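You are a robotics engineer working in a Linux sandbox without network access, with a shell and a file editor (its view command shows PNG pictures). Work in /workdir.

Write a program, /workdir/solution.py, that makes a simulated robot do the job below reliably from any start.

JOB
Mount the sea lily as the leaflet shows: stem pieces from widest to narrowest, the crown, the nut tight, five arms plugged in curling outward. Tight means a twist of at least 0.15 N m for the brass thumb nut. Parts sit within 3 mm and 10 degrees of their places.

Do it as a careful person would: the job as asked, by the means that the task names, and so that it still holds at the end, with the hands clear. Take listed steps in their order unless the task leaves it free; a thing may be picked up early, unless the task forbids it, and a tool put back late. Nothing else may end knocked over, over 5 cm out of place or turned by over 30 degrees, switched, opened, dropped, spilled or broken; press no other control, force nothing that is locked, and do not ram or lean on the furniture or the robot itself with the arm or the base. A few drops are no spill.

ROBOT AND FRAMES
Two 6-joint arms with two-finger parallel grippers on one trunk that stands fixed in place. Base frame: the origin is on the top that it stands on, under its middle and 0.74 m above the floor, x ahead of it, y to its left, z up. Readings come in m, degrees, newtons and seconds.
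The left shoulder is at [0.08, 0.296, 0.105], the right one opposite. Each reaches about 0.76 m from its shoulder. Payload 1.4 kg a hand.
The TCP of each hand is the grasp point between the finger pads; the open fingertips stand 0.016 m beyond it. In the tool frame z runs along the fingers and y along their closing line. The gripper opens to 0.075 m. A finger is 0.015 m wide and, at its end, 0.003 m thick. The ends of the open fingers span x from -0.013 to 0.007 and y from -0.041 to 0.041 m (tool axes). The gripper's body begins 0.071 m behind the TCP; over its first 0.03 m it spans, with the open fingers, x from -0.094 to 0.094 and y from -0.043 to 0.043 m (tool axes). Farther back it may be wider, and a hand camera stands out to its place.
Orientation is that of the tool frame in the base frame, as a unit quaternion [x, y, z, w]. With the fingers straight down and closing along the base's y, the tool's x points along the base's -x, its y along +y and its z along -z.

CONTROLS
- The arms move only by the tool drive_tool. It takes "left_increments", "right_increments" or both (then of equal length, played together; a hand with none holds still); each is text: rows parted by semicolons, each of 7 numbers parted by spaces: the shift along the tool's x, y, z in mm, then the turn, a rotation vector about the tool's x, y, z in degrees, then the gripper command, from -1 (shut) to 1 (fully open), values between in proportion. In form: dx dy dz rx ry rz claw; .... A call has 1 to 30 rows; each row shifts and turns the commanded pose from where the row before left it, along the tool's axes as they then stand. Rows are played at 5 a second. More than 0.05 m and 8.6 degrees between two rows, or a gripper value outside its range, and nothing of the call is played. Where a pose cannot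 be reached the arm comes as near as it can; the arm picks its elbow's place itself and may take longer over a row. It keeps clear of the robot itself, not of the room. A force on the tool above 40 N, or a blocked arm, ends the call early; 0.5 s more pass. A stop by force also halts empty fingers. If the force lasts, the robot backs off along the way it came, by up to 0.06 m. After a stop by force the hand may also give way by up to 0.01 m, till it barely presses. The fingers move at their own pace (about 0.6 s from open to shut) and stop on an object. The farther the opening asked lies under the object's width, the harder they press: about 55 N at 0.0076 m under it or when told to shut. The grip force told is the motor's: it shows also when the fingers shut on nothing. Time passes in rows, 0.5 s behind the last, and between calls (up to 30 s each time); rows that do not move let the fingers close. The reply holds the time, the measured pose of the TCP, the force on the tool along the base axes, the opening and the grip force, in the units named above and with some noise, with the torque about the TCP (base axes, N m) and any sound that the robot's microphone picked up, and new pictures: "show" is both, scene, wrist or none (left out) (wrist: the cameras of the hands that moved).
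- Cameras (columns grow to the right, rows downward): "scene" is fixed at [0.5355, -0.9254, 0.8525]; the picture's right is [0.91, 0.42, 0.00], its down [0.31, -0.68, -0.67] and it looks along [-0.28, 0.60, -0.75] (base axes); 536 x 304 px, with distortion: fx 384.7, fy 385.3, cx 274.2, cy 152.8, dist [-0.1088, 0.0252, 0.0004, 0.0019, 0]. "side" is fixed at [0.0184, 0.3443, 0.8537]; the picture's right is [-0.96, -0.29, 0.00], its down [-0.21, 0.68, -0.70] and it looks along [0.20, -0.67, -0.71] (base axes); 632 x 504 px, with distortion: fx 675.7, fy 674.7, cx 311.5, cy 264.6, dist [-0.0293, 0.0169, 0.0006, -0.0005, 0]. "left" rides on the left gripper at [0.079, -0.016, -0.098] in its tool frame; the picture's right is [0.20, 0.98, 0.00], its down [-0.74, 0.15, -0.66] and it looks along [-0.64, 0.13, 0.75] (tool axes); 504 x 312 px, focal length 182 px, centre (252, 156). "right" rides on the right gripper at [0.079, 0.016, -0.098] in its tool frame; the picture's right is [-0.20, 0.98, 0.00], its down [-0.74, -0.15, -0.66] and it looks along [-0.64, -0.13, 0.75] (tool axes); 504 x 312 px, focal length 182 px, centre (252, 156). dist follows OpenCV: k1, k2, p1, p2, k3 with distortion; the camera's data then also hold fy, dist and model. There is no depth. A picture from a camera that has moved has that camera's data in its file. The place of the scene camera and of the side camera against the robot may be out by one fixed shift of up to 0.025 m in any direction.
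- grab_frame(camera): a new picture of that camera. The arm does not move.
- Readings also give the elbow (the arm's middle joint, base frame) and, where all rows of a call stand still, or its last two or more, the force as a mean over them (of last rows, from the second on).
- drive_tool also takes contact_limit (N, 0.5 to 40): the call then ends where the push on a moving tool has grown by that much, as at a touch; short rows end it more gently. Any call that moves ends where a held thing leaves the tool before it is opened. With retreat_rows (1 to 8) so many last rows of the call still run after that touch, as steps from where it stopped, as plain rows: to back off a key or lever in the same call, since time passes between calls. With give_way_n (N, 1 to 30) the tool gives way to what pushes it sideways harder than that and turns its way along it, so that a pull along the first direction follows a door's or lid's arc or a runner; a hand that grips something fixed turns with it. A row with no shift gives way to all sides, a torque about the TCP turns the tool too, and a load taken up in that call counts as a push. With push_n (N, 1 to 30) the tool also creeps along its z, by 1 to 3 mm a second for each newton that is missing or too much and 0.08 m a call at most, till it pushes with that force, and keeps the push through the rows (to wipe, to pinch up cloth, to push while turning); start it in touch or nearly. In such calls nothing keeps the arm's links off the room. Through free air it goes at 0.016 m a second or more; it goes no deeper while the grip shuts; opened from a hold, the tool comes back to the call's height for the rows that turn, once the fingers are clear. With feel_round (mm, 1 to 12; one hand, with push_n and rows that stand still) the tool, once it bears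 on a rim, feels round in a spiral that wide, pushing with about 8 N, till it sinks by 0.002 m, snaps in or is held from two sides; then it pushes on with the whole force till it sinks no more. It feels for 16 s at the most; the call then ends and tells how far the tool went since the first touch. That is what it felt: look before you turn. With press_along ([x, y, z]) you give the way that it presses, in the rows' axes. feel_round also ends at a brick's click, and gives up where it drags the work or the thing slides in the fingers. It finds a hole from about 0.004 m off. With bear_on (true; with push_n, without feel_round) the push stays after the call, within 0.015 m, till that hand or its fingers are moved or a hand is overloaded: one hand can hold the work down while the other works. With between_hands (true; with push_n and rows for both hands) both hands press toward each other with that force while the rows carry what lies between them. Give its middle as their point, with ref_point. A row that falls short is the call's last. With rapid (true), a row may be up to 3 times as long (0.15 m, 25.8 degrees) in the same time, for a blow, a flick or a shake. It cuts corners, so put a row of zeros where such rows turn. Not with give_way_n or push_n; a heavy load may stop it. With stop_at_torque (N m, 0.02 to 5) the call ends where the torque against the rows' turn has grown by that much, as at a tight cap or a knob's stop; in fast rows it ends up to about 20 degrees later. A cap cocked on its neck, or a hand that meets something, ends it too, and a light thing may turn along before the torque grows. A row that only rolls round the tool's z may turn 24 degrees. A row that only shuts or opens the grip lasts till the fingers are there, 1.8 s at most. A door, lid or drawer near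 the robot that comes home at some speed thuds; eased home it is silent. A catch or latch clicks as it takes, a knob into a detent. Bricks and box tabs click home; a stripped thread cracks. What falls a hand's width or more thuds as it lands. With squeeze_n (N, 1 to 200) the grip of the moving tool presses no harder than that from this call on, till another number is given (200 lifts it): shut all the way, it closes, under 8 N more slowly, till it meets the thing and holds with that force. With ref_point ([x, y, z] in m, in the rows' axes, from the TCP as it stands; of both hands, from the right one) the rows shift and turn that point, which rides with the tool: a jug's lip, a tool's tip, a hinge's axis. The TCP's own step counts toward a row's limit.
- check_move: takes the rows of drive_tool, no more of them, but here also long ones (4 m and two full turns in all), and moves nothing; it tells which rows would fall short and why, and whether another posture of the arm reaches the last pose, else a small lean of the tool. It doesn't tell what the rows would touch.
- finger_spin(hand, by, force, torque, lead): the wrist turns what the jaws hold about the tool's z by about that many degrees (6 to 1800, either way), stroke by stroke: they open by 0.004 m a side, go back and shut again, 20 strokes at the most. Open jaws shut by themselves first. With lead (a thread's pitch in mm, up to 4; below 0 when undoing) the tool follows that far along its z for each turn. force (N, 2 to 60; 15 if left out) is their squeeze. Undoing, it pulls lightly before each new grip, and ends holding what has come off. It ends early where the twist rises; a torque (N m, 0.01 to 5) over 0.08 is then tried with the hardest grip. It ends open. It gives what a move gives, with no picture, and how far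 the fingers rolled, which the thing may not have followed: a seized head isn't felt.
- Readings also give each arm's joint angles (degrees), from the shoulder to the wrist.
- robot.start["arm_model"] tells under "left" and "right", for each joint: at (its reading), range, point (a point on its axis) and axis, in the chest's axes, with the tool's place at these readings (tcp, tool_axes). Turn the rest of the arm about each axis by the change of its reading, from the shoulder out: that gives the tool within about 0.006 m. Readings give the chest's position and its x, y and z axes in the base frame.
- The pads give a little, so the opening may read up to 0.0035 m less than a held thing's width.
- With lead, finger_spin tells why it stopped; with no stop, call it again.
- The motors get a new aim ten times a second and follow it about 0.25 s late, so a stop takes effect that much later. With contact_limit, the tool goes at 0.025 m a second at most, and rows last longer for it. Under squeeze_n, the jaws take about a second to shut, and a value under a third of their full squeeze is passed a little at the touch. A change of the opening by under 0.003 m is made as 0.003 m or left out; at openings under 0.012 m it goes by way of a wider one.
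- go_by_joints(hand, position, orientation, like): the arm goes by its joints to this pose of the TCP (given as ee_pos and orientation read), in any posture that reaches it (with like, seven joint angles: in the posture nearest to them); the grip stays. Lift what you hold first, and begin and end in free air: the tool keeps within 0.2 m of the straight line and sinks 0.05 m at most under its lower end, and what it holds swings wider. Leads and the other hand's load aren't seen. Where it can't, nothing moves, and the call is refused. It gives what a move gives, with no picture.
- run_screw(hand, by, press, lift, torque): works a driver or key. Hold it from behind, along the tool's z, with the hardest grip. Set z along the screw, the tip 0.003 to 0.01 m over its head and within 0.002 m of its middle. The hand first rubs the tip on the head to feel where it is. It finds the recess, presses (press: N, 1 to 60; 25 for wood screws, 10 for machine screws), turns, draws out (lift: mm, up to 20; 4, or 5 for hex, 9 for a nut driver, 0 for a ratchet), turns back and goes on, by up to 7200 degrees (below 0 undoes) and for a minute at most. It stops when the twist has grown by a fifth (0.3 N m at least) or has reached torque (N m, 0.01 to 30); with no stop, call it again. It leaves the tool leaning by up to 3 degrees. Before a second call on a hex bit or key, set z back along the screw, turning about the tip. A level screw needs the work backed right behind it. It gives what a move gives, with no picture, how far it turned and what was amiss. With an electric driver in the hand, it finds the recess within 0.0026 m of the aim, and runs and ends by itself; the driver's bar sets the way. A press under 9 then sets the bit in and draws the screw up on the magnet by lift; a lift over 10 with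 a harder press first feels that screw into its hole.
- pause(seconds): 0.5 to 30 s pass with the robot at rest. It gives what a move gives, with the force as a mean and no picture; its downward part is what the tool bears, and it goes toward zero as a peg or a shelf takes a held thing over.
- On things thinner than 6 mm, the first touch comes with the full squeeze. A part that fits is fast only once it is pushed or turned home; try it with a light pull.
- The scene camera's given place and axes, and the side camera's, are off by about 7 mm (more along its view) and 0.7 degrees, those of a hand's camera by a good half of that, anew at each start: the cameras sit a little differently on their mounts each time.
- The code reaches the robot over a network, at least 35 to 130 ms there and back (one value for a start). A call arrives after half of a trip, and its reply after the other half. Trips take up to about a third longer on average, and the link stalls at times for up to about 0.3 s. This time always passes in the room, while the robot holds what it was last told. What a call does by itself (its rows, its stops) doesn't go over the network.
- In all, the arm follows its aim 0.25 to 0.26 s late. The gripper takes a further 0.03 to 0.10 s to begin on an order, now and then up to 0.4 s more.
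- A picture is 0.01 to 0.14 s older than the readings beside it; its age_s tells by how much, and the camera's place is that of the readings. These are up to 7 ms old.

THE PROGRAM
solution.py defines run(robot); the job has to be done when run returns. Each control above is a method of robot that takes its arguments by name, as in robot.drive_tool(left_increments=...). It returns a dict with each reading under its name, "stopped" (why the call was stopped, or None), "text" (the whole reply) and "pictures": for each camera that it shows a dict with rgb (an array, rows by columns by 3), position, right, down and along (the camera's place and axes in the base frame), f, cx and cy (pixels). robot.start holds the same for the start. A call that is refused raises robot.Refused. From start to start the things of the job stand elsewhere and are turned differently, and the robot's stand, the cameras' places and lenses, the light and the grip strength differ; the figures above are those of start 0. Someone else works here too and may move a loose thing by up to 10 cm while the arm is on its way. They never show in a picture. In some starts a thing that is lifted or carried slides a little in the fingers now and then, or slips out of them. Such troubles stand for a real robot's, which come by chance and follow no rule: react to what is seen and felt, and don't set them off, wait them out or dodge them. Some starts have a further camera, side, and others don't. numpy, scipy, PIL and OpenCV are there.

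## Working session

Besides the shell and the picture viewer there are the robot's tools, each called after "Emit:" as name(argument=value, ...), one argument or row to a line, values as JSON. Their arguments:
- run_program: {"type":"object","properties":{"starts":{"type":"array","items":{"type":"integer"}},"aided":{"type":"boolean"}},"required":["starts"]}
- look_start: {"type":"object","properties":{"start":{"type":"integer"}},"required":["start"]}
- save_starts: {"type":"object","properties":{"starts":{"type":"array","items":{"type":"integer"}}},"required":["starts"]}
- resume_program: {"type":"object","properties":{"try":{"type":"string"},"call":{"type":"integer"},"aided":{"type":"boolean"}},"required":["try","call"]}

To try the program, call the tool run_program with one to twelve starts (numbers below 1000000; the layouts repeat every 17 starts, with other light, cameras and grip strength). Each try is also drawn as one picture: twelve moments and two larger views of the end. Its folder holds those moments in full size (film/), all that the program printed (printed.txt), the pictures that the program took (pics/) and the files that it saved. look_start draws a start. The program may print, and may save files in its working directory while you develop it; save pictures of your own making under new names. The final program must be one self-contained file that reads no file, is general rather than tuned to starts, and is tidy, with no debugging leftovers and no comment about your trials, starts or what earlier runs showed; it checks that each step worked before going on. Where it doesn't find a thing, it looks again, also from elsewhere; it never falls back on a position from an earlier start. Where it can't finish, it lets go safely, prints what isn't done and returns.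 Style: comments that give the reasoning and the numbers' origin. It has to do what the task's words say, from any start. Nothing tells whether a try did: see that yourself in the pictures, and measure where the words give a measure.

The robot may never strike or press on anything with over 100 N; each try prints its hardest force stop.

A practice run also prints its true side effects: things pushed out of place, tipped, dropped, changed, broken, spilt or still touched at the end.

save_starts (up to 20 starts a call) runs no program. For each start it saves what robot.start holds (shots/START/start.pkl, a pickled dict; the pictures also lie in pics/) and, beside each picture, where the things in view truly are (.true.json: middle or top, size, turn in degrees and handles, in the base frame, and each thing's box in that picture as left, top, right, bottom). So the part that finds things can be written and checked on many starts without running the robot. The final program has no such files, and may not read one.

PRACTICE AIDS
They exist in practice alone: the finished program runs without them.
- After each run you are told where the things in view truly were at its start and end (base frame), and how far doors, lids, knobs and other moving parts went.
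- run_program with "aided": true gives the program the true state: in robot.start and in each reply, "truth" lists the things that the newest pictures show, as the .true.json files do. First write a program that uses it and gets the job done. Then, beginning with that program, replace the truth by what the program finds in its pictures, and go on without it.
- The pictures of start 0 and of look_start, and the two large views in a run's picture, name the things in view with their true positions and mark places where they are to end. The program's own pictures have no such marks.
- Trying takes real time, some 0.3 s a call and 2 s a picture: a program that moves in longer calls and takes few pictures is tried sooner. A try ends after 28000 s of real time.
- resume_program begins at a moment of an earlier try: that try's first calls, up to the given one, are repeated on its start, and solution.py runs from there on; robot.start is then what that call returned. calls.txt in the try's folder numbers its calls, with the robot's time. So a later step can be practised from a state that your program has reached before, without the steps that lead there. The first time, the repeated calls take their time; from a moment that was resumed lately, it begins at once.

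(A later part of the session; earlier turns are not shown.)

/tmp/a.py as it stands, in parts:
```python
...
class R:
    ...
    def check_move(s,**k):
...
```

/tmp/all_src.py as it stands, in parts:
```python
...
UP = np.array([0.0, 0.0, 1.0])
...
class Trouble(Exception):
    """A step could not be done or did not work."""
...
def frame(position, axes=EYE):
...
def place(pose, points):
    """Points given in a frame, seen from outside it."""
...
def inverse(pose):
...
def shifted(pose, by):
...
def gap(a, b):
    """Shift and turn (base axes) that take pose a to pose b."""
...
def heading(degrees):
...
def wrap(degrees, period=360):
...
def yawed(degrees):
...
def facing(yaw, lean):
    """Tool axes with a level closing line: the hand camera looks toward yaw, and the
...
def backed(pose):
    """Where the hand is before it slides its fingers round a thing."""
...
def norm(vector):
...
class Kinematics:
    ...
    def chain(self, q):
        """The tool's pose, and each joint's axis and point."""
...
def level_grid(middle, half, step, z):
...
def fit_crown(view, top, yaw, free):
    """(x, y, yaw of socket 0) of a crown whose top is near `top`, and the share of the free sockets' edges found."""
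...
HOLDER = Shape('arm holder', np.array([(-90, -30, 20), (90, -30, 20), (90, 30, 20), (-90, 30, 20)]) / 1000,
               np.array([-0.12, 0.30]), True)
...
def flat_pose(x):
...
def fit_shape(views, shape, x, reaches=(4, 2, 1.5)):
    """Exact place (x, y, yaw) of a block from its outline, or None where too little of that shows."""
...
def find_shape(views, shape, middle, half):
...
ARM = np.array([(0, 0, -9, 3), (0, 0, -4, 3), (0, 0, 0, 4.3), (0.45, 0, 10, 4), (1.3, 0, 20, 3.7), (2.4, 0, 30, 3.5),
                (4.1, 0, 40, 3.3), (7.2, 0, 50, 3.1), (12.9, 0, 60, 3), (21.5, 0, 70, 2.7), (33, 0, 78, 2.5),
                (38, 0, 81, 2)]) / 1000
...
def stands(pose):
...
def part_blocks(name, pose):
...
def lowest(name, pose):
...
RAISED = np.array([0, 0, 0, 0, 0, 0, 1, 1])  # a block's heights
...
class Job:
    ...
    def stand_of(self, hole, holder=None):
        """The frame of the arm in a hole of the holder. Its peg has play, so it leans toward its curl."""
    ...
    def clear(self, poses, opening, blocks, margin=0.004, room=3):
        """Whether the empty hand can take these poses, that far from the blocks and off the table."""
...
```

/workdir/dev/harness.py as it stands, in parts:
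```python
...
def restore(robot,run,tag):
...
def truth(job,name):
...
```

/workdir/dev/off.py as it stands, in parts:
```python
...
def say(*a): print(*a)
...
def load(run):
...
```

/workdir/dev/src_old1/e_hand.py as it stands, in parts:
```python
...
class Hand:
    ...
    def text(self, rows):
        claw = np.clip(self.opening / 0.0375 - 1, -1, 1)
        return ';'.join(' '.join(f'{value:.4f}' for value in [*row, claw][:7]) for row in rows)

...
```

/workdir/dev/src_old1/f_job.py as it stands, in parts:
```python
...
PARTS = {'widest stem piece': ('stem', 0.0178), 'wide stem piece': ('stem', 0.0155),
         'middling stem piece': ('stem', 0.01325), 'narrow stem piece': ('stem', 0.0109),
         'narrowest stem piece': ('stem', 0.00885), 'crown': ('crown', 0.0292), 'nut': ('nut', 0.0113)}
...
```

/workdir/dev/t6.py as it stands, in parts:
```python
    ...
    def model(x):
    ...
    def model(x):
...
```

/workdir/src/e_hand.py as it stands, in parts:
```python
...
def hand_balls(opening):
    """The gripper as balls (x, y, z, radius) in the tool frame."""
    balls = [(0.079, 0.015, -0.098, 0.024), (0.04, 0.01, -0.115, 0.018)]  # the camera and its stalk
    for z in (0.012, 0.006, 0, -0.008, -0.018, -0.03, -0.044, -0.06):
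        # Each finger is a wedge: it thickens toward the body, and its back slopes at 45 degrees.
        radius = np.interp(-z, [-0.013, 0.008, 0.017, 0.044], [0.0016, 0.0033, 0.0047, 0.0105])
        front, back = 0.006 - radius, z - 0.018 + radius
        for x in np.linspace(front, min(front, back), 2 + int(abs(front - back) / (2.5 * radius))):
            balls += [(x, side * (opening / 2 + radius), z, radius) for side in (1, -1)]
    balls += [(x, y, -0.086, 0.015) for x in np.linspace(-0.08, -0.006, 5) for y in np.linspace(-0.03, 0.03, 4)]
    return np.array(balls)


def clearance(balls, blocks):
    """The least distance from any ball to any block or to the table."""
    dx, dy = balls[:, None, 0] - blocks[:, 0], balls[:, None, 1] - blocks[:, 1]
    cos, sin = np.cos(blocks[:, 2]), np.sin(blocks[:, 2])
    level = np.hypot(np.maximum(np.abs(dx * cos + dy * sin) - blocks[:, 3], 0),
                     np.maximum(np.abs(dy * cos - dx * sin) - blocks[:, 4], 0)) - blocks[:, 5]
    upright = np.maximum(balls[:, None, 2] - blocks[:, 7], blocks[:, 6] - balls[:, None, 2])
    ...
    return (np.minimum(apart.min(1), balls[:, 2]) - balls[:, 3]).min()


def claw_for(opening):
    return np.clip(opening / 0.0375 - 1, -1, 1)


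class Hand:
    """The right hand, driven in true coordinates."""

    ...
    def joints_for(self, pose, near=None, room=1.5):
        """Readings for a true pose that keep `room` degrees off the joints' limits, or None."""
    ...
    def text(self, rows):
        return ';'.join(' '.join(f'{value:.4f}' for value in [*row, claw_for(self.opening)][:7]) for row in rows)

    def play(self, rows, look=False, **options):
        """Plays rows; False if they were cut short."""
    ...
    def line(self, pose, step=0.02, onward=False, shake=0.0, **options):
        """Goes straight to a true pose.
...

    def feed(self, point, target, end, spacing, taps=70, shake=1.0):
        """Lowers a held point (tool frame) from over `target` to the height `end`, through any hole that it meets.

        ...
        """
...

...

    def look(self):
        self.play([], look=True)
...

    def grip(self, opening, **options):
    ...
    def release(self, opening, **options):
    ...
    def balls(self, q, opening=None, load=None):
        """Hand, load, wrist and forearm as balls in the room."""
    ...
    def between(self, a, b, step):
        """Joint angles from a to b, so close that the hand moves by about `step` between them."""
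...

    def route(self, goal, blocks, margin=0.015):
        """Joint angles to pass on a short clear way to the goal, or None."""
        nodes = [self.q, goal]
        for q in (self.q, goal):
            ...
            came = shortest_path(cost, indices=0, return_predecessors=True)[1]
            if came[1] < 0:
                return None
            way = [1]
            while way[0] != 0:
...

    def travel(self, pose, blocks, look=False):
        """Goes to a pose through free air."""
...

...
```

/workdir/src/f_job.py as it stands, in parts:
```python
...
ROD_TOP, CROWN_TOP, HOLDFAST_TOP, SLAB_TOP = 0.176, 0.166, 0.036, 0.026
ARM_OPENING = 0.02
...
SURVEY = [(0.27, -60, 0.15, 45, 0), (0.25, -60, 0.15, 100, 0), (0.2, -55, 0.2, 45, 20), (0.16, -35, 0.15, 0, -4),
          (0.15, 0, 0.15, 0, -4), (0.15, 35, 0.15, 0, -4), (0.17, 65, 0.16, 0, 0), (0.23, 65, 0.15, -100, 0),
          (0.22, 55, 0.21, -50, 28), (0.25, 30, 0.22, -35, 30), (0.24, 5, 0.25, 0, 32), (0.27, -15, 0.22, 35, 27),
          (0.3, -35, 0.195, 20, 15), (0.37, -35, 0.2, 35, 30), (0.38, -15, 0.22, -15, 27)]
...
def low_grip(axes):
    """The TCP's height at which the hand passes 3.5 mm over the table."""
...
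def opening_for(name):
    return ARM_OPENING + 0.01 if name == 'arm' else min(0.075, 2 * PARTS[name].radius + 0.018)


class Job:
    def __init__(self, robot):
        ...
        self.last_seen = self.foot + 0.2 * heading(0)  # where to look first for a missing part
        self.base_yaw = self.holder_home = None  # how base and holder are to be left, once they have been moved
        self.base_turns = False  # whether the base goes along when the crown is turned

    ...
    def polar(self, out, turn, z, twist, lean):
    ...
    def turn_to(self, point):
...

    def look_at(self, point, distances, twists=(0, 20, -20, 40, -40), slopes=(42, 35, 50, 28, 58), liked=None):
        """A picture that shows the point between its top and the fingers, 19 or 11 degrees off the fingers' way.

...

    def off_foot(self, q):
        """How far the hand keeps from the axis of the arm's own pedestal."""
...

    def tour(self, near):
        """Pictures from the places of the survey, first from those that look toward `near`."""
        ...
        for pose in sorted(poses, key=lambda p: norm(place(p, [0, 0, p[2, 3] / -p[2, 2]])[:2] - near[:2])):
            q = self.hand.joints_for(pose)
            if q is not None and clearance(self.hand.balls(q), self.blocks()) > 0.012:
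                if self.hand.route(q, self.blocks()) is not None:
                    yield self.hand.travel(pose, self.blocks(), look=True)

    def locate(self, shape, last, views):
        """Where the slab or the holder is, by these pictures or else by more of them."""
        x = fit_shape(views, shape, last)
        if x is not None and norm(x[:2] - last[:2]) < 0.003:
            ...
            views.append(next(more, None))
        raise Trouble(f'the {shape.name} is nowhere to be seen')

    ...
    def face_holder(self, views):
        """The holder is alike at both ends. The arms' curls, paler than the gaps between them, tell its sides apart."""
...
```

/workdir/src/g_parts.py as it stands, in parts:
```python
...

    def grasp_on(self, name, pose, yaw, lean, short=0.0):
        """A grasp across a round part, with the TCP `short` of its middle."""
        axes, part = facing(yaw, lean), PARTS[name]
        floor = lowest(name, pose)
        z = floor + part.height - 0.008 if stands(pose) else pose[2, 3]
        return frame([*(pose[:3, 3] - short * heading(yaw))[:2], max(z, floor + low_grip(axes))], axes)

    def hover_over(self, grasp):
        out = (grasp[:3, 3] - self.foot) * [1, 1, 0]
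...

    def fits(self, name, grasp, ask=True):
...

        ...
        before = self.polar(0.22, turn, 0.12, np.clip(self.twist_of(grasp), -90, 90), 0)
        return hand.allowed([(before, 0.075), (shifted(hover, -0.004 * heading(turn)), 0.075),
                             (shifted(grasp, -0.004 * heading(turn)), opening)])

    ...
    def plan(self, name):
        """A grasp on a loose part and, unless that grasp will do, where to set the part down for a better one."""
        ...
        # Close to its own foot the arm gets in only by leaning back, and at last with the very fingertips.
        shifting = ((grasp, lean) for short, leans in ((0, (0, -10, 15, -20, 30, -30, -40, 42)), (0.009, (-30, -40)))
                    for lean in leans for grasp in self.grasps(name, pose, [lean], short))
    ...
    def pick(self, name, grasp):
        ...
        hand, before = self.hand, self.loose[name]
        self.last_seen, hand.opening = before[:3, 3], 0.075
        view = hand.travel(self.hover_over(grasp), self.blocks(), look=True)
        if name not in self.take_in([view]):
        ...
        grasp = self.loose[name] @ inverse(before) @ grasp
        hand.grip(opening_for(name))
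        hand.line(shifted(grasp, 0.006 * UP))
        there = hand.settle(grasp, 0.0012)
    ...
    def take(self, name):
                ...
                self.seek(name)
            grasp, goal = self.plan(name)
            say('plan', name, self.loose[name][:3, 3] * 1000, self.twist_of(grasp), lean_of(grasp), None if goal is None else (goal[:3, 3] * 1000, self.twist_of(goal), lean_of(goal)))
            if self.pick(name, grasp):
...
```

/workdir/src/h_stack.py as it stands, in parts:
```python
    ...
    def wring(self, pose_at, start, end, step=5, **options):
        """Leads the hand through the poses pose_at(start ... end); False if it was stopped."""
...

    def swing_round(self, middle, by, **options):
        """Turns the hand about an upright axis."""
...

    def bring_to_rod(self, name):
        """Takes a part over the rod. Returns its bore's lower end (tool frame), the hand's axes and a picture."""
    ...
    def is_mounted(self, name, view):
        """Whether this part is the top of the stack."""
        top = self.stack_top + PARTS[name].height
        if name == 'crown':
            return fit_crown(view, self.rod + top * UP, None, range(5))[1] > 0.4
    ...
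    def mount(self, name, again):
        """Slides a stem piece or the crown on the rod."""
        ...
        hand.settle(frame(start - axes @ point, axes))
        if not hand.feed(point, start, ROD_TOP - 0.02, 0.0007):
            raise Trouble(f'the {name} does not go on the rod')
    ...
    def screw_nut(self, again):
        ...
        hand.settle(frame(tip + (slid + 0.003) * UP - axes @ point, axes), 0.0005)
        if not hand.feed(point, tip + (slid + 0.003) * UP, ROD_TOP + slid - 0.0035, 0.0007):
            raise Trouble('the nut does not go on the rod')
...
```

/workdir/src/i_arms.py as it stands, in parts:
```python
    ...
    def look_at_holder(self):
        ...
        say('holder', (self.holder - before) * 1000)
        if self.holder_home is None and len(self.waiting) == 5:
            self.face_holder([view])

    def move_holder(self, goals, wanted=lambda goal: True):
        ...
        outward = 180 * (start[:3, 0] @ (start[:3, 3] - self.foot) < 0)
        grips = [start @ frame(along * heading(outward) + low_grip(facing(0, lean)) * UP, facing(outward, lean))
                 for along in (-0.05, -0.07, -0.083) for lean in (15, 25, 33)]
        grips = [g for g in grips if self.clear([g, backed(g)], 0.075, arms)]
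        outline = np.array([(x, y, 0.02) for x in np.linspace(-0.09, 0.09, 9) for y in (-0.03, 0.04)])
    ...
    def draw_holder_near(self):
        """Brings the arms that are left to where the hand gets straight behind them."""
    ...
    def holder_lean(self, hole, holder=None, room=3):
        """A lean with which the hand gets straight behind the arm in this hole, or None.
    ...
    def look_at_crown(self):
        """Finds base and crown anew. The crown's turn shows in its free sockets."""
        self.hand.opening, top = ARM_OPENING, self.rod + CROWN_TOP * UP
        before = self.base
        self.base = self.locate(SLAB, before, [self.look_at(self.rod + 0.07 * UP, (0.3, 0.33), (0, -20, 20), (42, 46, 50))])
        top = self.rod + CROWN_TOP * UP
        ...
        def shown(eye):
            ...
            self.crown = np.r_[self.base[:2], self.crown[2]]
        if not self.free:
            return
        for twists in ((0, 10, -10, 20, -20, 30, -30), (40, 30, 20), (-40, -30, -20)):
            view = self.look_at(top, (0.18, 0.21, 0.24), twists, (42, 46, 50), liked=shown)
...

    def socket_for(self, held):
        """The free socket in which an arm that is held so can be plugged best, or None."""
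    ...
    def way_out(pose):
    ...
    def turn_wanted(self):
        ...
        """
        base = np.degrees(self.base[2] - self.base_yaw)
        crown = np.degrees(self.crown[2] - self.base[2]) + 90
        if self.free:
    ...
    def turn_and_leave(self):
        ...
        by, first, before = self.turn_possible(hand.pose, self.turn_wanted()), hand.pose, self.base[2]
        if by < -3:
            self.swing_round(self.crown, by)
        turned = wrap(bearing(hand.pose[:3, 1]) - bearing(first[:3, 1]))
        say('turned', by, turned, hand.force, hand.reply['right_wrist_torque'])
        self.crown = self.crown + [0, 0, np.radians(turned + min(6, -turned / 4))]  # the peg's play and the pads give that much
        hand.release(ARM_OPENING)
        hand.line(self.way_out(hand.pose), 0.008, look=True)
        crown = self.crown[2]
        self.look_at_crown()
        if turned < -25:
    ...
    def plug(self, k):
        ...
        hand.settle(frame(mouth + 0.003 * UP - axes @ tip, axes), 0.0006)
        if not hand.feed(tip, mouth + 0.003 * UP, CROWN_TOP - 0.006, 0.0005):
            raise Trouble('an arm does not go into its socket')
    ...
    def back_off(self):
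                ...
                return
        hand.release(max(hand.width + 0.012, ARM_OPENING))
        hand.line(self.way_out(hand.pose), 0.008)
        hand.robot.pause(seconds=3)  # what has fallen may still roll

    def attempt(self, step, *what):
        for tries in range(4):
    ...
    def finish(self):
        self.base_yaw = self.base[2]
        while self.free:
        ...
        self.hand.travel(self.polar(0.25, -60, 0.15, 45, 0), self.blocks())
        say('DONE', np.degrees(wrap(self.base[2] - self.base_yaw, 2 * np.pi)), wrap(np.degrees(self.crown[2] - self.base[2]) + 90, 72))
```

```bash
cd /workdir && python3 - <<'EOF'
def edit(p,*pairs):
    s=open(p).read()
    for a,b in pairs:
        if isinstance(a,tuple): a=s[s.index(a[0]):s.index(a[1],s.index(a[0])+1) if a[1] else None]
        assert s.count(a)==1,(p,a,s.count(a))
        s=s.replace(a,b)
    open(p,'w').write(s)
import inspect
open('dev/ed.py','w').write('''def edit(p,*pairs):
    p='/workdir/'+p;s=open(p).read()
    for a,b in pairs:
        if isinstance(a,tuple): a=s[s.index(a[0]):s.index(a[1],s.index(a[0])+1) if a[1] else None]
        assert s.count(a)==1,(p,a,s.count(a))
        s=s.replace(a,b)
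    open(p,'w').write(s)
''')
edit('src/e_hand.py',
(("    for z in (0.012, 0.006, 0, -0.008","def clearance"),'''    for z in (0.012, 0.006, 0, -0.008, -0.018, -0.03, -0.044, -0.06):
        # Each finger is a wedge: it thickens toward the body, and its back slopes at 45 degrees or more.
        radius = np.interp(-z, [-0.013, 0.008, 0.017, 0.052], [0.0016, 0.0033, 0.005, 0.0155])
        front, back = 0.006 - radius, min(z - 0.018, 1.6 * z) + radius
        for x in np.linspace(front, min(front, back), 2 + int(abs(front - back) / (1.6 * radius))):
            balls += [(x, side * (opening / 2 + radius), z, radius) for side in (1, -1)]
    balls += [(x, y, -0.086, 0.018) for x in np.linspace(-0.08, -0.006, 5) for y in np.linspace(-0.03, 0.03, 4)]
    return np.array(balls)


'''),
(("def claw_for(opening):","class Hand:"),""),
("        return ';'.join(' '.join(f'{value:.4f}' for value in [*row, claw_for(self.opening)][:7]) for row in rows)",
"        claw = np.clip(self.opening / 0.0375 - 1, -1, 1)\n        return ';'.join(' '.join(f'{value:.4f}' for value in [*row, claw]) for row in rows)"),
(("    def feed(self","    def look(self"),'''    def feed(self, point, target, end, taps=70):
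        """Lowers a held point (tool frame) from over `target` to the height `end`, through any hole that it meets.

        Neither hole nor hand is known to better than half a millimetre. So wherever the point is held up,
        the hole is taken to be less likely there, and the point is tried again at the likeliest place.
        """
        axes, bias = self.pose[:3, :3], np.zeros(2)

        def go(xy, height, shake=1.0):
            self.line(frame(np.r_[xy + bias, height] - axes @ point, axes), 0.002, onward=True, shake=shake)
            return place(self.pose, point)

        round_it = level_grid([0, 0], 0.006, 0.0002, 0)[..., :2].reshape(-1, 2)
        at_first = (1 + (norm(round_it) / 0.001) ** 2) ** -2
        self.aim, odds, middle, spot, z, deepest = self.q, at_first, target[:2], target[:2], target[2], None
        for _ in range(taps):
            aim = max(z - 0.006, end - 0.002)
            at = go(spot, aim)
            say('   tap', 0, (spot - target[:2]) * 1000, 'aim %.1f' % ((aim - target[2]) * 1000), (at - target) * 1000, self.force)
            if at[2] < end + 0.0005:
                return True
            bias += 0.3 * (spot - at[:2])
            if deepest is not None and at[2] < deepest - 0.0013:
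                odds, middle, spot, z, deepest = at_first, at[:2], at[:2], at[2] + 0.001, at[2]
            elif at[2] < aim + 0.002:
                z = aim
            else:
                deepest = at[2] if deepest is None else min(deepest, at[2])
                odds = odds * (1 - 0.8 * np.exp(-(norm(middle + round_it - at[:2]) / 0.0009) ** 2))
                odds = odds * (1 - 0.3 * np.exp(-(norm(middle + round_it - spot) / 0.0009) ** 2))
                go(spot, at[2] + 0.001, 0)
                spot, z = middle + round_it[odds.argmax()], at[2] + 0.002
                go(spot, z + 0.001)
        return False

'''),
(("    def route(self","        nodes = [self.q, goal]"),'''    def route(self, goal, blocks, margin=0.03):
        """Joint angles to pass on a short way to the goal that keeps `margin`, or else half of it, or None."""
'''),
('''            if came[1] < 0:
                return None
''','''            if came[1] < 0:
                return self.route(goal, blocks, margin / 2) if margin > 0.02 else None
'''),
(("    def travel(self",None),'''    def paced(self, a, b, blocks):
        """Joint angles for the rows from a to b: slow at the ends and near obstacles, as a fast arm strays more."""
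        path, last = self.between(a, b, 0.004), 0
        for k, q in enumerate(path, 1):
            stride = np.clip(min(clearance(self.balls(q), blocks) / 0.008, 1 + 0.7 * min(k, len(path) - k)), 2, 7)
            if k - last >= stride or k == len(path):
                last = k
                yield q

    def travel(self, pose, blocks, look=False):
        """Goes to a pose through free air."""
        for _ in range(3):
            goal = self.joints_for(pose)
            way = None if goal is None else self.route(goal, blocks)
            if way is None:
                raise Trouble('found no clear way for the arm')
            path = [self.arm.chain(q)[0] for a, b in zip(way, way[1:]) for q in self.paced(a, b, blocks)]
            played = self.play(self.rows(path), look=look)
            if self.reply['stopped'] or played and norm(gap(self.pose, pose)[:3]) > 0.025:
                raise Trouble('the arm met something on its way')
            if played:
                return self.view
        raise Trouble('the arm did not get to its goal')

    def allowed(self, poses):
        """Whether the robot would let the hand, opened as it is now, pass these poses without meeting itself."""
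        joints = [self.q]
        for q in map(self.joints_for, poses):
            if q is None:
                return False
            joints += list(self.between(joints[-1], q, 0.15))
        rows = self.rows(self.arm.chain(q)[0] for q in joints[1:])
        return 'fall short' not in self.robot.check_move(right_increments=self.text(rows))['text']
'''))
edit('src/f_job.py',("2 * PARTS[name].radius + 0.018)","2 * PARTS[name].radius + 0.015)"))
edit('src/g_parts.py',
(("    def grasp_on(self","    def hover_over"),'''    def grasp_on(self, name, pose, yaw, lean, short=0.0):
        """A grasp across a round part, 8 mm under its top if it stands. The TCP stays `short` of that point."""
        axes, floor = facing(yaw, lean), lowest(name, pose)
        at = np.r_[pose[:2, 3], floor + PARTS[name].height - 0.008 if stands(pose) else pose[2, 3]] - short * axes[:, 2]
        return frame([*at[:2], max(at[2], floor + low_grip(axes))], axes)

'''),
('''        return hand.allowed([(before, 0.075), (shifted(hover, -0.004 * heading(turn)), 0.075),
                             (shifted(grasp, -0.004 * heading(turn)), opening)])''','''        return hand.allowed([before] + [shifted(pose, -0.004 * heading(turn)) for pose in (hover, grasp)])'''),
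("(0.009, (-30, -40))","(0.014, (-15, -28, -38))"),
("        self.last_seen, hand.opening = before[:3, 3], 0.075\n","        self.last_seen = before[:3, 3]\n"),
("        hand.grip(opening_for(name))\n        hand.line(shifted(grasp, 0.006 * UP))","        hand.line(shifted(grasp, 0.006 * UP), 0.008)"),
("            grasp, goal = self.plan(name)\n","            self.hand.grip(opening_for(name))\n            grasp, goal = self.plan(name)\n"))
edit('src/h_stack.py',
("ROD_TOP - 0.02, 0.0007)","ROD_TOP - 0.02)"),("ROD_TOP + slid - 0.0035, 0.0007)","ROD_TOP + slid - 0.0035)"),
(("    def swing_round(self","    def bring_to_rod"),'''    def swing_round(self, middle, by, drift=(0, 0)):
        """Turns the hand about an upright axis, which meanwhile moves by `drift`."""
        start = shifted(self.hand.pose, -np.r_[middle[:2], 0])
        self.wring(lambda share: frame(np.r_[middle[:2] + share * np.array(drift), 0], yawed(share * by)) @ start,
                   0, 1, 3 / max(abs(by), 3))

'''))
edit('src/i_arms.py',
("for along in (-0.05, -0.07, -0.083) for lean in (15, 25, 33)]","for along in (-0.06, -0.09) for lean in (20, 33, 46)]"),
("CROWN_TOP - 0.006, 0.0005)","CROWN_TOP - 0.006)"),
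(("        if not self.free:\n            return\n        for twists","    def socket_for"),'''        for twists in ((0, 15, -15, 30, -30, 45, -45, 60, -60), (45, 30, 60), (-45, -30, -60)) if self.free else ():
            view = self.look_at(top, (0.18, 0.21, 0.24), twists, (42, 50, 58), liked=shown)
            if view is not None:
                crown, share = fit_crown(view, top, None if self.crown is None else self.crown[2], shown(view.eye) or self.free)
                say('crown', shown(view.eye), (crown[:2] - self.base[:2]) * 1000, np.degrees(crown[2]), None if self.crown is None else np.degrees(crown[2] - self.crown[2]), share, truth(self, 'crown'))
                if share > 0.6 and shown(view.eye) and norm(crown[:2] - self.base[:2]) < 0.003:
                    self.crown = crown
                    return
        if self.crown is None:
            raise Trouble('could not make out the sockets of the crown')

'''),
('''        """Finds base and crown anew. The crown's turn shows in its free sockets."""
        self.hand.opening, top = ARM_OPENING, self.rod + CROWN_TOP * UP
        before = self.base
''','''        """Finds base and crown anew. The crown's turn shows in its free sockets; if all are hidden, it stays as reckoned."""
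        self.hand.opening, before = ARM_OPENING, self.base
'''),
("(0.3, 0.33), (0, -20, 20), (42, 46, 50))","(0.3, 0.33, 0.26), (0, -20, 20, -40, 40), (42, 50, 58))"),
('''        if by < -3:
            self.swing_round(self.crown, by)
''','''        if by < -3:
            # A base that turns along creeps by a few millimetres each time, so it is led back.
            astray = (self.base_home - self.base)[:2]
            self.swing_round(self.crown, by, np.clip(astray, by / 8000, -by / 8000) * (self.base_turns and norm(astray) < 0.04))
'''),
("np.degrees(self.base[2] - self.base_yaw)\n","np.degrees(self.base[2] - self.base_home[2])\n"),
("self.base_yaw = self.base[2]","self.base_home = self.base"),
("wrap(self.base[2] - self.base_yaw, 2 * np.pi)","wrap(self.base[2] - self.base_home[2], 2 * np.pi)"),
("turned + min(6, -turned / 4)","turned + min(8, -turned / 3)"),
("        crown = self.crown[2]\n",""),
('''        hand.release(max(hand.width + 0.012, ARM_OPENING))
        hand.line(self.way_out(hand.pose), 0.008)
''','''        hand.release(max(hand.width + 0.012, ARM_OPENING))
        if clearance(hand.balls(hand.q), self.blocks()) < 0.012:
            ways = [self.way_out(hand.pose), shifted(hand.pose, 0.03 * UP), backed(hand.pose), shifted(hand.pose, 0.012 * UP)]
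            hand.line(next((way for way in ways if hand.joints_for(way, hand.q) is not None), hand.pose), 0.008)
'''))
edit('src/f_job.py',
("self.base_yaw = self.holder_home","self.base_home = self.holder_home"),
(("    def look_at(self","    def off_foot"),'''    def look_at(self, point, distances, twists=(0, 20, -20, 40, -40), slopes=(42, 35, 50, 28, 58), liked=lambda eye: True):
        """A picture that shows the point between its top and the fingers, 19 or 11 degrees off the fingers' way.

        The camera takes the first distance, slope (from upright) and twist that it can and that is `liked`.
        None if there is no such place.
        """
        hand, blocks = self.hand, self.blocks()
        for distance, off, slope, twist in product(distances, (19, 11), slopes, twists):
            turn = self.turn_to(point) + twist
            eye, axes = point - distance * facing(turn, slope)[:, 2], facing(turn, slope - off)
            pose = frame(eye - axes @ hand.model.mount()[:3, 3], axes)
            if liked(eye) and self.can_look_from(pose, blocks):
                return hand.travel(pose, blocks, look=True)
        return None

    def can_look_from(self, pose, blocks, off_foot=0.07):
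        hand, q = self.hand, self.hand.joints_for(pose, room=3)
        return (q is not None and clearance(hand.balls(q), blocks) > 0.012 and self.off_foot(q) > off_foot
                and hand.route(q, blocks) is not None)

'''),
('''            q = self.hand.joints_for(pose)
            if q is not None and clearance(self.hand.balls(q), self.blocks()) > 0.012:
                if self.hand.route(q, self.blocks()) is not None:
                    yield self.hand.travel(pose, self.blocks(), look=True)
''','''            if self.can_look_from(pose, self.blocks(), 0):
                yield self.hand.travel(pose, self.blocks(), look=True)
'''),
(("        x = fit_shape(views, shape, last)","        raise Trouble(f'the {shape.name}"),'''        views = [view for view in views if view is not None]
        x = fit_shape(views, shape, last)
        if x is not None and norm(x[:2] - last[:2]) < 0.003:
            return x
        for view in chain(views[-1:], self.tour(last)):
            views = [other for other in views[-2:] if other is not view] + [view]
            x = find_shape(views, shape, last, 0.14)
            if x is not None:
                return x
'''))
edit('src/i_arms.py',("        if self.holder_home is None and len(self.waiting) == 5:\n            self.face_holder([view])","        if self.holder_home is None and len(self.waiting) == 5:\n            self.face_holder([self.hand.view])"))
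edit('src/h_stack.py',('''        top = self.stack_top + PARTS[name].height
''','''        top, view = self.stack_top + PARTS[name].height, view or self.hand.look()
'''))
EOF
cat > /tmp/b.py <<'EOF'
exec(open('/workdir/dev/off.py').read())
print(len(hand_balls(0.03)),[(l,round(1000*low_grip(facing(0,l)),1)) for l in (-40,-38,-35,-30,0,14,42,46,48)])
for run,tag in (('030_start5','trouble387'),('030_start14','trouble624'),('029_start0','tight'),('030_start8','arm3')):
    job=restore(None,run,tag);hand=job.hand;t=time.time()
    try: job.draw_holder_near();print('none')
    except AttributeError as e: print(run,'%.1f'%(time.time()-t),e)
for s in range(17):
    st=pickle.load(open(f'shots/{s}/start.pkl','rb'))
    class R: start=dict(st,text='')
    job=Job(R);n=[]
    for stop in SURVEY:
        q=job.hand.joints_for(job.polar(*stop));w=job.hand.route(q,job.blocks());n.append(None if w is None else len(w));job.hand.q=q
    if n!=[2]*15: print(s,n)
EOF
python3 /tmp/b.py
```

```text
100 [(-40, np.float64(24.8)), (-38, np.float64(21.3)), (-35, np.float64(17.5)), (-30, np.float64(17.7)), (0, np.float64(17.2)), (14, np.float64(17.9)), (42, np.float64(17.0)), (46, np.float64(16.6)), (48, np.float64(20.6))]
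none
none
none
drag [ 0.53 -0.43 -0.57] [ 0.51 -0.43 -0.74] [-0.06  0.    0.02] 20.0
030_start8 0.3 'NoneType' object has no attribute 'drive_tool'
```

```bash
cd /workdir && cat > /tmp/b.py <<'EOF'
exec(open('/workdir/dev/off.py').read())
for run,tag in (('030_start5','trouble387'),):
    self=job=restore(None,run,tag);hand=job.hand
    start = flat_pose(self.holder);others = self.blocks(but=['holder'])
    arms = np.vstack([part_blocks('arm', self.stand_of(hole)) for hole in self.waiting])
    outward = 180 * (start[:3, 0] @ (start[:3, 3] - self.foot) < 0)
    for along in (-0.06,-0.08,-0.09,-0.094):
        for lean in (20,33,40,46,48,50):
            g=start @ frame(along * heading(outward) + low_grip(facing(0, lean)) * UP, facing(outward, lean))
            B=hand_balls(0.075);W=np.c_[place(g,B[:,:3]),B[:,3]]+[0,0,0.1,0]
            c=[clearance(w[None],arms+0.1*RAISED) for w in W]
            print(along,lean,'%.0f'%(g[2,3]*1000),'%.1f'%(1000*min(c)),B[np.argmin(c)]*1000,place(inverse(g)@job.stand_of(0),ARM[-3:,:3]).round(3).tolist())
EOF
python3 /tmp/b.py
```

```text
-0.06 20 18 -11.7 [-24.5  30.  -86.   18. ] [[-0.017, 0.024, -0.07], [-0.019, 0.036, -0.077], [-0.02, 0.041, -0.079]]
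-0.06 33 18 -6.4 [-43.  30. -86.  18.] [[-0.032, 0.024, -0.064], [-0.036, 0.036, -0.071], [-0.038, 0.041, -0.073]]
-0.06 40 17 -3.4 [-43.  30. -86.  18.] [[-0.04, 0.024, -0.06], [-0.045, 0.036, -0.066], [-0.047, 0.041, -0.068]]
-0.06 46 17 -7.5 [-56.83  53.   -60.    15.5 ] [[-0.047, 0.024, -0.056], [-0.052, 0.036, -0.061], [-0.054, 0.041, -0.063]]
-0.06 48 21 -8.1 [-56.83  53.   -60.    15.5 ] [[-0.046, 0.024, -0.052], [-0.051, 0.036, -0.057], [-0.053, 0.041, -0.059]]
-0.06 50 25 -7.5 [-56.83  53.   -60.    15.5 ] [[-0.044, 0.024, -0.047], [-0.05, 0.036, -0.052], [-0.052, 0.041, -0.054]]
-0.08 20 18 -6.3 [-43.  30. -86.  18.] [[-0.036, 0.024, -0.063], [-0.038, 0.036, -0.07], [-0.039, 0.041, -0.072]]
-0.08 33 18 -7.8 [-56.83  53.   -60.    15.5 ] [[-0.049, 0.024, -0.053], [-0.053, 0.036, -0.06], [-0.055, 0.041, -0.062]]
-0.08 40 17 -6.3 [-56.83  53.   -60.    15.5 ] [[-0.055, 0.024, -0.047], [-0.06, 0.036, -0.053], [-0.062, 0.041, -0.055]]
-0.08 46 17 -4.5 [-57.3  50.6 -44.   13.1] [[-0.06, 0.024, -0.042], [-0.066, 0.036, -0.047], [-0.068, 0.041, -0.049]]
-0.08 48 21 -5.9 [-57.3  50.6 -44.   13.1] [[-0.059, 0.024, -0.037], [-0.064, 0.036, -0.042], [-0.067, 0.041, -0.044]]
-0.08 50 25 -4.7 [-57.3  50.6 -44.   13.1] [[-0.057, 0.024, -0.032], [-0.063, 0.036, -0.037], [-0.065, 0.041, -0.039]]
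-0.09 20 18 -8.2 [-80.5  53.  -60.   15.5] [[-0.045, 0.024, -0.059], [-0.048, 0.036, -0.066], [-0.049, 0.041, -0.069]]
-0.09 33 18 -6.3 [-56.83  53.   -60.    15.5 ] [[-0.057, 0.024, -0.048], [-0.061, 0.036, -0.054], [-0.063, 0.041, -0.057]]
-0.09 40 17 -3.1 [-57.3  50.6 -44.   13.1] [[-0.063, 0.024, -0.041], [-0.068, 0.036, -0.047], [-0.07, 0.041, -0.049]]
-0.09 46 17 0.7 [-80.5  53.  -60.   15.5] [[-0.067, 0.024, -0.035], [-0.073, 0.036, -0.04], [-0.075, 0.041, -0.042]]
-0.09 48 21 1.4 [-57.3  50.6 -44.   13.1] [[-0.066, 0.024, -0.029], [-0.071, 0.036, -0.034], [-0.073, 0.041, -0.036]]
-0.09 50 25 3.5 [-57.3  50.6 -44.   13.1] [[-0.063, 0.024, -0.024], [-0.069, 0.036, -0.029], [-0.071, 0.041, -0.031]]
-0.094 20 18 -7.3 [-80.5  53.  -60.   15.5] [[-0.049, 0.024, -0.058], [-0.051, 0.036, -0.065], [-0.052, 0.041, -0.068]]
-0.094 33 18 -3.9 [-56.83  53.   -60.    15.5 ] [[-0.061, 0.024, -0.046], [-0.065, 0.036, -0.052], [-0.066, 0.041, -0.054]]
-0.094 40 17 -2.2 [-80.5  53.  -60.   15.5] [[-0.066, 0.024, -0.038], [-0.071, 0.036, -0.044], [-0.073, 0.041, -0.046]]
-0.094 46 17 2.6 [-80.5  53.  -60.   15.5] [[-0.07, 0.024, -0.032], [-0.076, 0.036, -0.037], [-0.078, 0.041, -0.039]]
-0.094 48 21 5.0 [-57.3  50.6 -44.   13.1] [[-0.068, 0.024, -0.026], [-0.074, 0.036, -0.032], [-0.076, 0.041, -0.033]]
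-0.094 50 25 7.1 [-57.3  50.6 -44.   13.1] [[-0.066, 0.024, -0.021], [-0.072, 0.036, -0.026], [-0.074, 0.041, -0.028]]
```

```bash
cd /workdir && python3 - <<'EOF'
exec(open('dev/ed.py').read())
edit('src/e_hand.py',
(("    for z in (0.012, 0.006, 0, -0.008","        for x in np.linspace(front"),'''    for z in (0.012, 0.006, 0, -0.008, -0.018, -0.03, -0.046, -0.066):
        # Each finger is a wedge that thickens and widens toward a slide as long as the gripper's body.
        radius = np.interp(-z, [-0.013, 0.008, 0.017, 0.052], [0.0016, 0.0033, 0.005, 0.0155])
        front, back = 0.006 - radius, (0.85 * z - 0.019 if z > -0.05 else -0.096) + radius
'''))
edit('src/i_arms.py',("for along in (-0.06, -0.09) for lean in (20, 33, 46)]","for along in (-0.06, -0.087) for lean in (20, 33, 48)]"))
EOF
cat > /tmp/b.py <<'EOF'
exec(open('/workdir/dev/off.py').read())
print(len(hand_balls(0.03)),[(l,round(1000*float(low_grip(facing(0,l))),1)) for l in (-40,-38,-35,-30,0,14,42,46,48)])
for run in ['022_start%d'%k for k in range(6)]+['024_start%d'%k for k in range(6,14)]+['030_start%d'%k for k in (14,15,16)]:
    job=restore(None,run,'survey');hand=job.hand;job.loose={};job.mounted=list(PARTS);job.plugged=[];job.holder_home=None
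    job.holder=find_shape(job.views,HOLDER,job.foot+0.48*heading(-18),0.24)
    job.holder[2] = np.radians(job.turn_to(job.holder) + wrap(np.degrees(job.holder[2]) - job.turn_to(job.holder), 180))
    job.waiting=list(range(5))
    leans=[job.holder_lean(h) for h in range(5)];print(run,leans,end=' ')
    if None in leans:
        job.waiting=list(range(leans.index(None),5));t=time.time()
        try: job.draw_holder_near();print('none')
        except AttributeError as e: print('   %.1f'%(time.time()-t))
    else: print()
EOF
python3 /tmp/b.py
```

```text
102 [(-40, 20.2), (-38, 19.0), (-35, 19.1), (-30, 19.1), (0, 17.2), (14, 17.9), (42, 17.0), (46, 16.6), (48, 20.6)]
022_start0 [None, None, None, None, None] none
022_start1 [42, 42, 42, None, None] none
022_start2 [42, 42, 42, 42, 47] 
022_start3 [42, 42, None, None, None] drag [ 0.55 -0.47 -0.64] [ 0.53 -0.47 -0.99] [-0.06 -0.    0.02] 33.0
   1.0
022_start4 [42, 42, 42, 42, 42] 
022_start5 [None, None, None, None, None] none
024_start6 [42, 42, 42, 42, 42] 
024_start7 [37, None, None, None, None] drag [ 0.5  -0.44 -0.35] [ 0.46 -0.44 -0.7 ] [-0.09 -0.    0.02] 33.0
   0.7
024_start8 [42, 42, 42, None, None] drag [ 0.53 -0.43 -0.57] [ 0.51 -0.43 -0.75] [-0.06  0.    0.02] 20.0
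   0.2
024_start9 [42, 42, None, None, None] drag [ 0.55 -0.48 -0.63] [ 0.53 -0.48 -0.98] [-0.06 -0.    0.02] 33.0
   0.7
024_start10 [42, 42, 42, 42, 42] 
024_start11 [42, 42, 42, 42, 42] 
024_start12 [42, 42, 42, 42, None] drag [ 0.56 -0.47 -1.  ] [ 0.54 -0.47 -1.  ] [-0.06 -0.    0.02] 19.999999999999996
   0.2
024_start13 [37, None, None, None, None] drag [ 0.5  -0.43 -0.3 ] [ 0.5  -0.45 -0.82] [-0.09  0.    0.02] 33.0
   1.2
030_start14 [None, None, None, None, None] none
030_start15 [42, 42, 42, 42, 47] 
030_start16 [42, 42, 42, 42, 42] 
```

```bash
cd /workdir && cat > /tmp/c.py <<'EOF'
exec(open('/workdir/dev/off.py').read())
for run,tag in (('030_start5','trouble387'),('029_start0','tight')):
    self=job=restore(None,run,tag);hand=job.hand
    start = flat_pose(self.holder);others = self.blocks(but=['holder'])
    arms = np.vstack([part_blocks('arm', self.stand_of(hole)) for hole in self.waiting])
    outward = 180 * (start[:3, 0] @ (start[:3, 3] - self.foot) < 0)
    for along in (-0.06,-0.087,-0.092):
        for lean in (33,40,44,48,50):
            g=start @ frame(along * heading(outward) + low_grip(facing(0, lean)) * UP, facing(outward, lean))
            B=hand_balls(0.075);W=np.c_[place(g,B[:,:3]),B[:,3]]+[0,0,0.1,0]
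            c=[clearance(w[None],arms+0.1*RAISED) for w in W]
            print(along,lean,'%.0f'%(g[2,3]*1000),'%.1f'%(1000*min(c)),B[np.argmin(c)]*1000,job.clear([g],0.075,others),job.clear([backed(g)],0.075,others))
EOF
python3 /tmp/c.py
```

```text
-0.06 33 18 -7.2 [-33.17  53.   -66.    15.5 ] True True
-0.06 40 17 -5.1 [-56.83  53.   -66.    15.5 ] False True
-0.06 44 17 -7.8 [-56.83  53.   -66.    15.5 ] False True
-0.06 48 21 -7.2 [-56.83  53.   -66.    15.5 ] False False
-0.06 50 25 -5.3 [-44.4  51.2 -46.   13.7] False False
-0.087 33 18 -6.2 [-56.83  53.   -66.    15.5 ] True True
-0.087 40 17 1.4 [-56.83  53.   -66.    15.5 ] False True
-0.087 44 17 3.2 [-80.5  53.  -66.   15.5] False True
-0.087 48 21 9.5 [-80.5  53.  -66.   15.5] False False
-0.087 50 25 10.2 [-44.4  51.2 -46.   13.7] False False
-0.092 33 18 -3.0 [-56.83  53.   -66.    15.5 ] True True
-0.092 40 17 2.1 [-80.5  53.  -66.   15.5] False True
-0.092 44 17 4.9 [-80.5  53.  -66.   15.5] False True
-0.092 48 21 11.9 [-80.5  53.  -66.   15.5] False False
-0.092 50 25 14.8 [-44.4  51.2 -46.   13.7] False False
-0.06 33 18 -7.2 [-33.17  53.   -66.    15.5 ] True True
-0.06 40 17 -5.1 [-56.83  53.   -66.    15.5 ] False True
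-0.06 44 17 -7.8 [-56.83  53.   -66.    15.5 ] False True
-0.06 48 21 -7.2 [-56.83  53.   -66.    15.5 ] False False
-0.06 50 25 -5.3 [-44.4  51.2 -46.   13.7] False False
-0.087 33 18 -6.2 [-56.83  53.   -66.    15.5 ] True True
-0.087 40 17 1.4 [-56.83  53.   -66.    15.5 ] False True
-0.087 44 17 3.2 [-80.5  53.  -66.   15.5] False True
-0.087 48 21 9.5 [-80.5  53.  -66.   15.5] False False
-0.087 50 25 10.2 [-44.4  51.2 -46.   13.7] False False
-0.092 33 18 -3.0 [-56.83  53.   -66.    15.5 ] True True
-0.092 40 17 2.1 [-80.5  53.  -66.   15.5] False True
-0.092 44 17 4.9 [-80.5  53.  -66.   15.5] False True
-0.092 48 21 11.9 [-80.5  53.  -66.   15.5] False False
-0.092 50 25 14.8 [-44.4  51.2 -46.   13.7] False False
```

```bash
cd /workdir && python3 - <<'EOF'
exec(open('dev/ed.py').read())
edit('src/i_arms.py',(("        grips = [start @ frame(along","        grips = [g for g"),'''        # With an arm in its first hole, only the fingertips get at it, or the gripper would meet the curl.
        grips = [start @ frame(along * heading(outward) + z * UP, facing(outward, lean))
                 for along, z in ((-0.06, 0.018), (-0.087, 0.018), (-0.088, 0.025)) for lean in (20, 33, 38, 46)]
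'''))
EOF
python3 /tmp/b.py | grep -v "^ "
```

```text
102 [(-40, 20.2), (-38, 19.0), (-35, 19.1), (-30, 19.1), (0, 17.2), (14, 17.9), (42, 17.0), (46, 16.6), (48, 20.6)]
022_start0 [None, None, None, None, None] none
022_start1 [42, 42, 42, None, None] none
022_start2 [42, 42, 42, 42, 47] 
022_start3 [42, 42, None, None, None] drag [ 0.55 -0.47 -0.64] [ 0.53 -0.47 -0.99] [-0.06 -0.    0.02] 33.0
022_start4 [42, 42, 42, 42, 42] 
022_start5 [None, None, None, None, None] none
024_start6 [42, 42, 42, 42, 42] 
024_start7 [37, None, None, None, None] drag [ 0.5  -0.44 -0.35] [ 0.46 -0.44 -0.7 ] [-0.09 -0.    0.02] 33.0
024_start8 [42, 42, 42, None, None] drag [ 0.53 -0.43 -0.57] [ 0.51 -0.43 -0.75] [-0.06  0.    0.02] 20.0
024_start9 [42, 42, None, None, None] drag [ 0.55 -0.48 -0.63] [ 0.53 -0.48 -0.98] [-0.06 -0.    0.02] 33.0
024_start10 [42, 42, 42, 42, 42] 
024_start11 [42, 42, 42, 42, 42] 
024_start12 [42, 42, 42, 42, None] drag [ 0.56 -0.47 -1.  ] [ 0.54 -0.47 -1.  ] [-0.06 -0.    0.02] 19.999999999999996
024_start13 [37, None, None, None, None] drag [ 0.5  -0.43 -0.3 ] [ 0.5  -0.43 -0.82] [-0.09  0.    0.03] 33.0
030_start14 [None, None, None, None, None] none
030_start15 [42, 42, 42, 42, 47] 
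030_start16 [42, 42, 42, 42, 42] 
```

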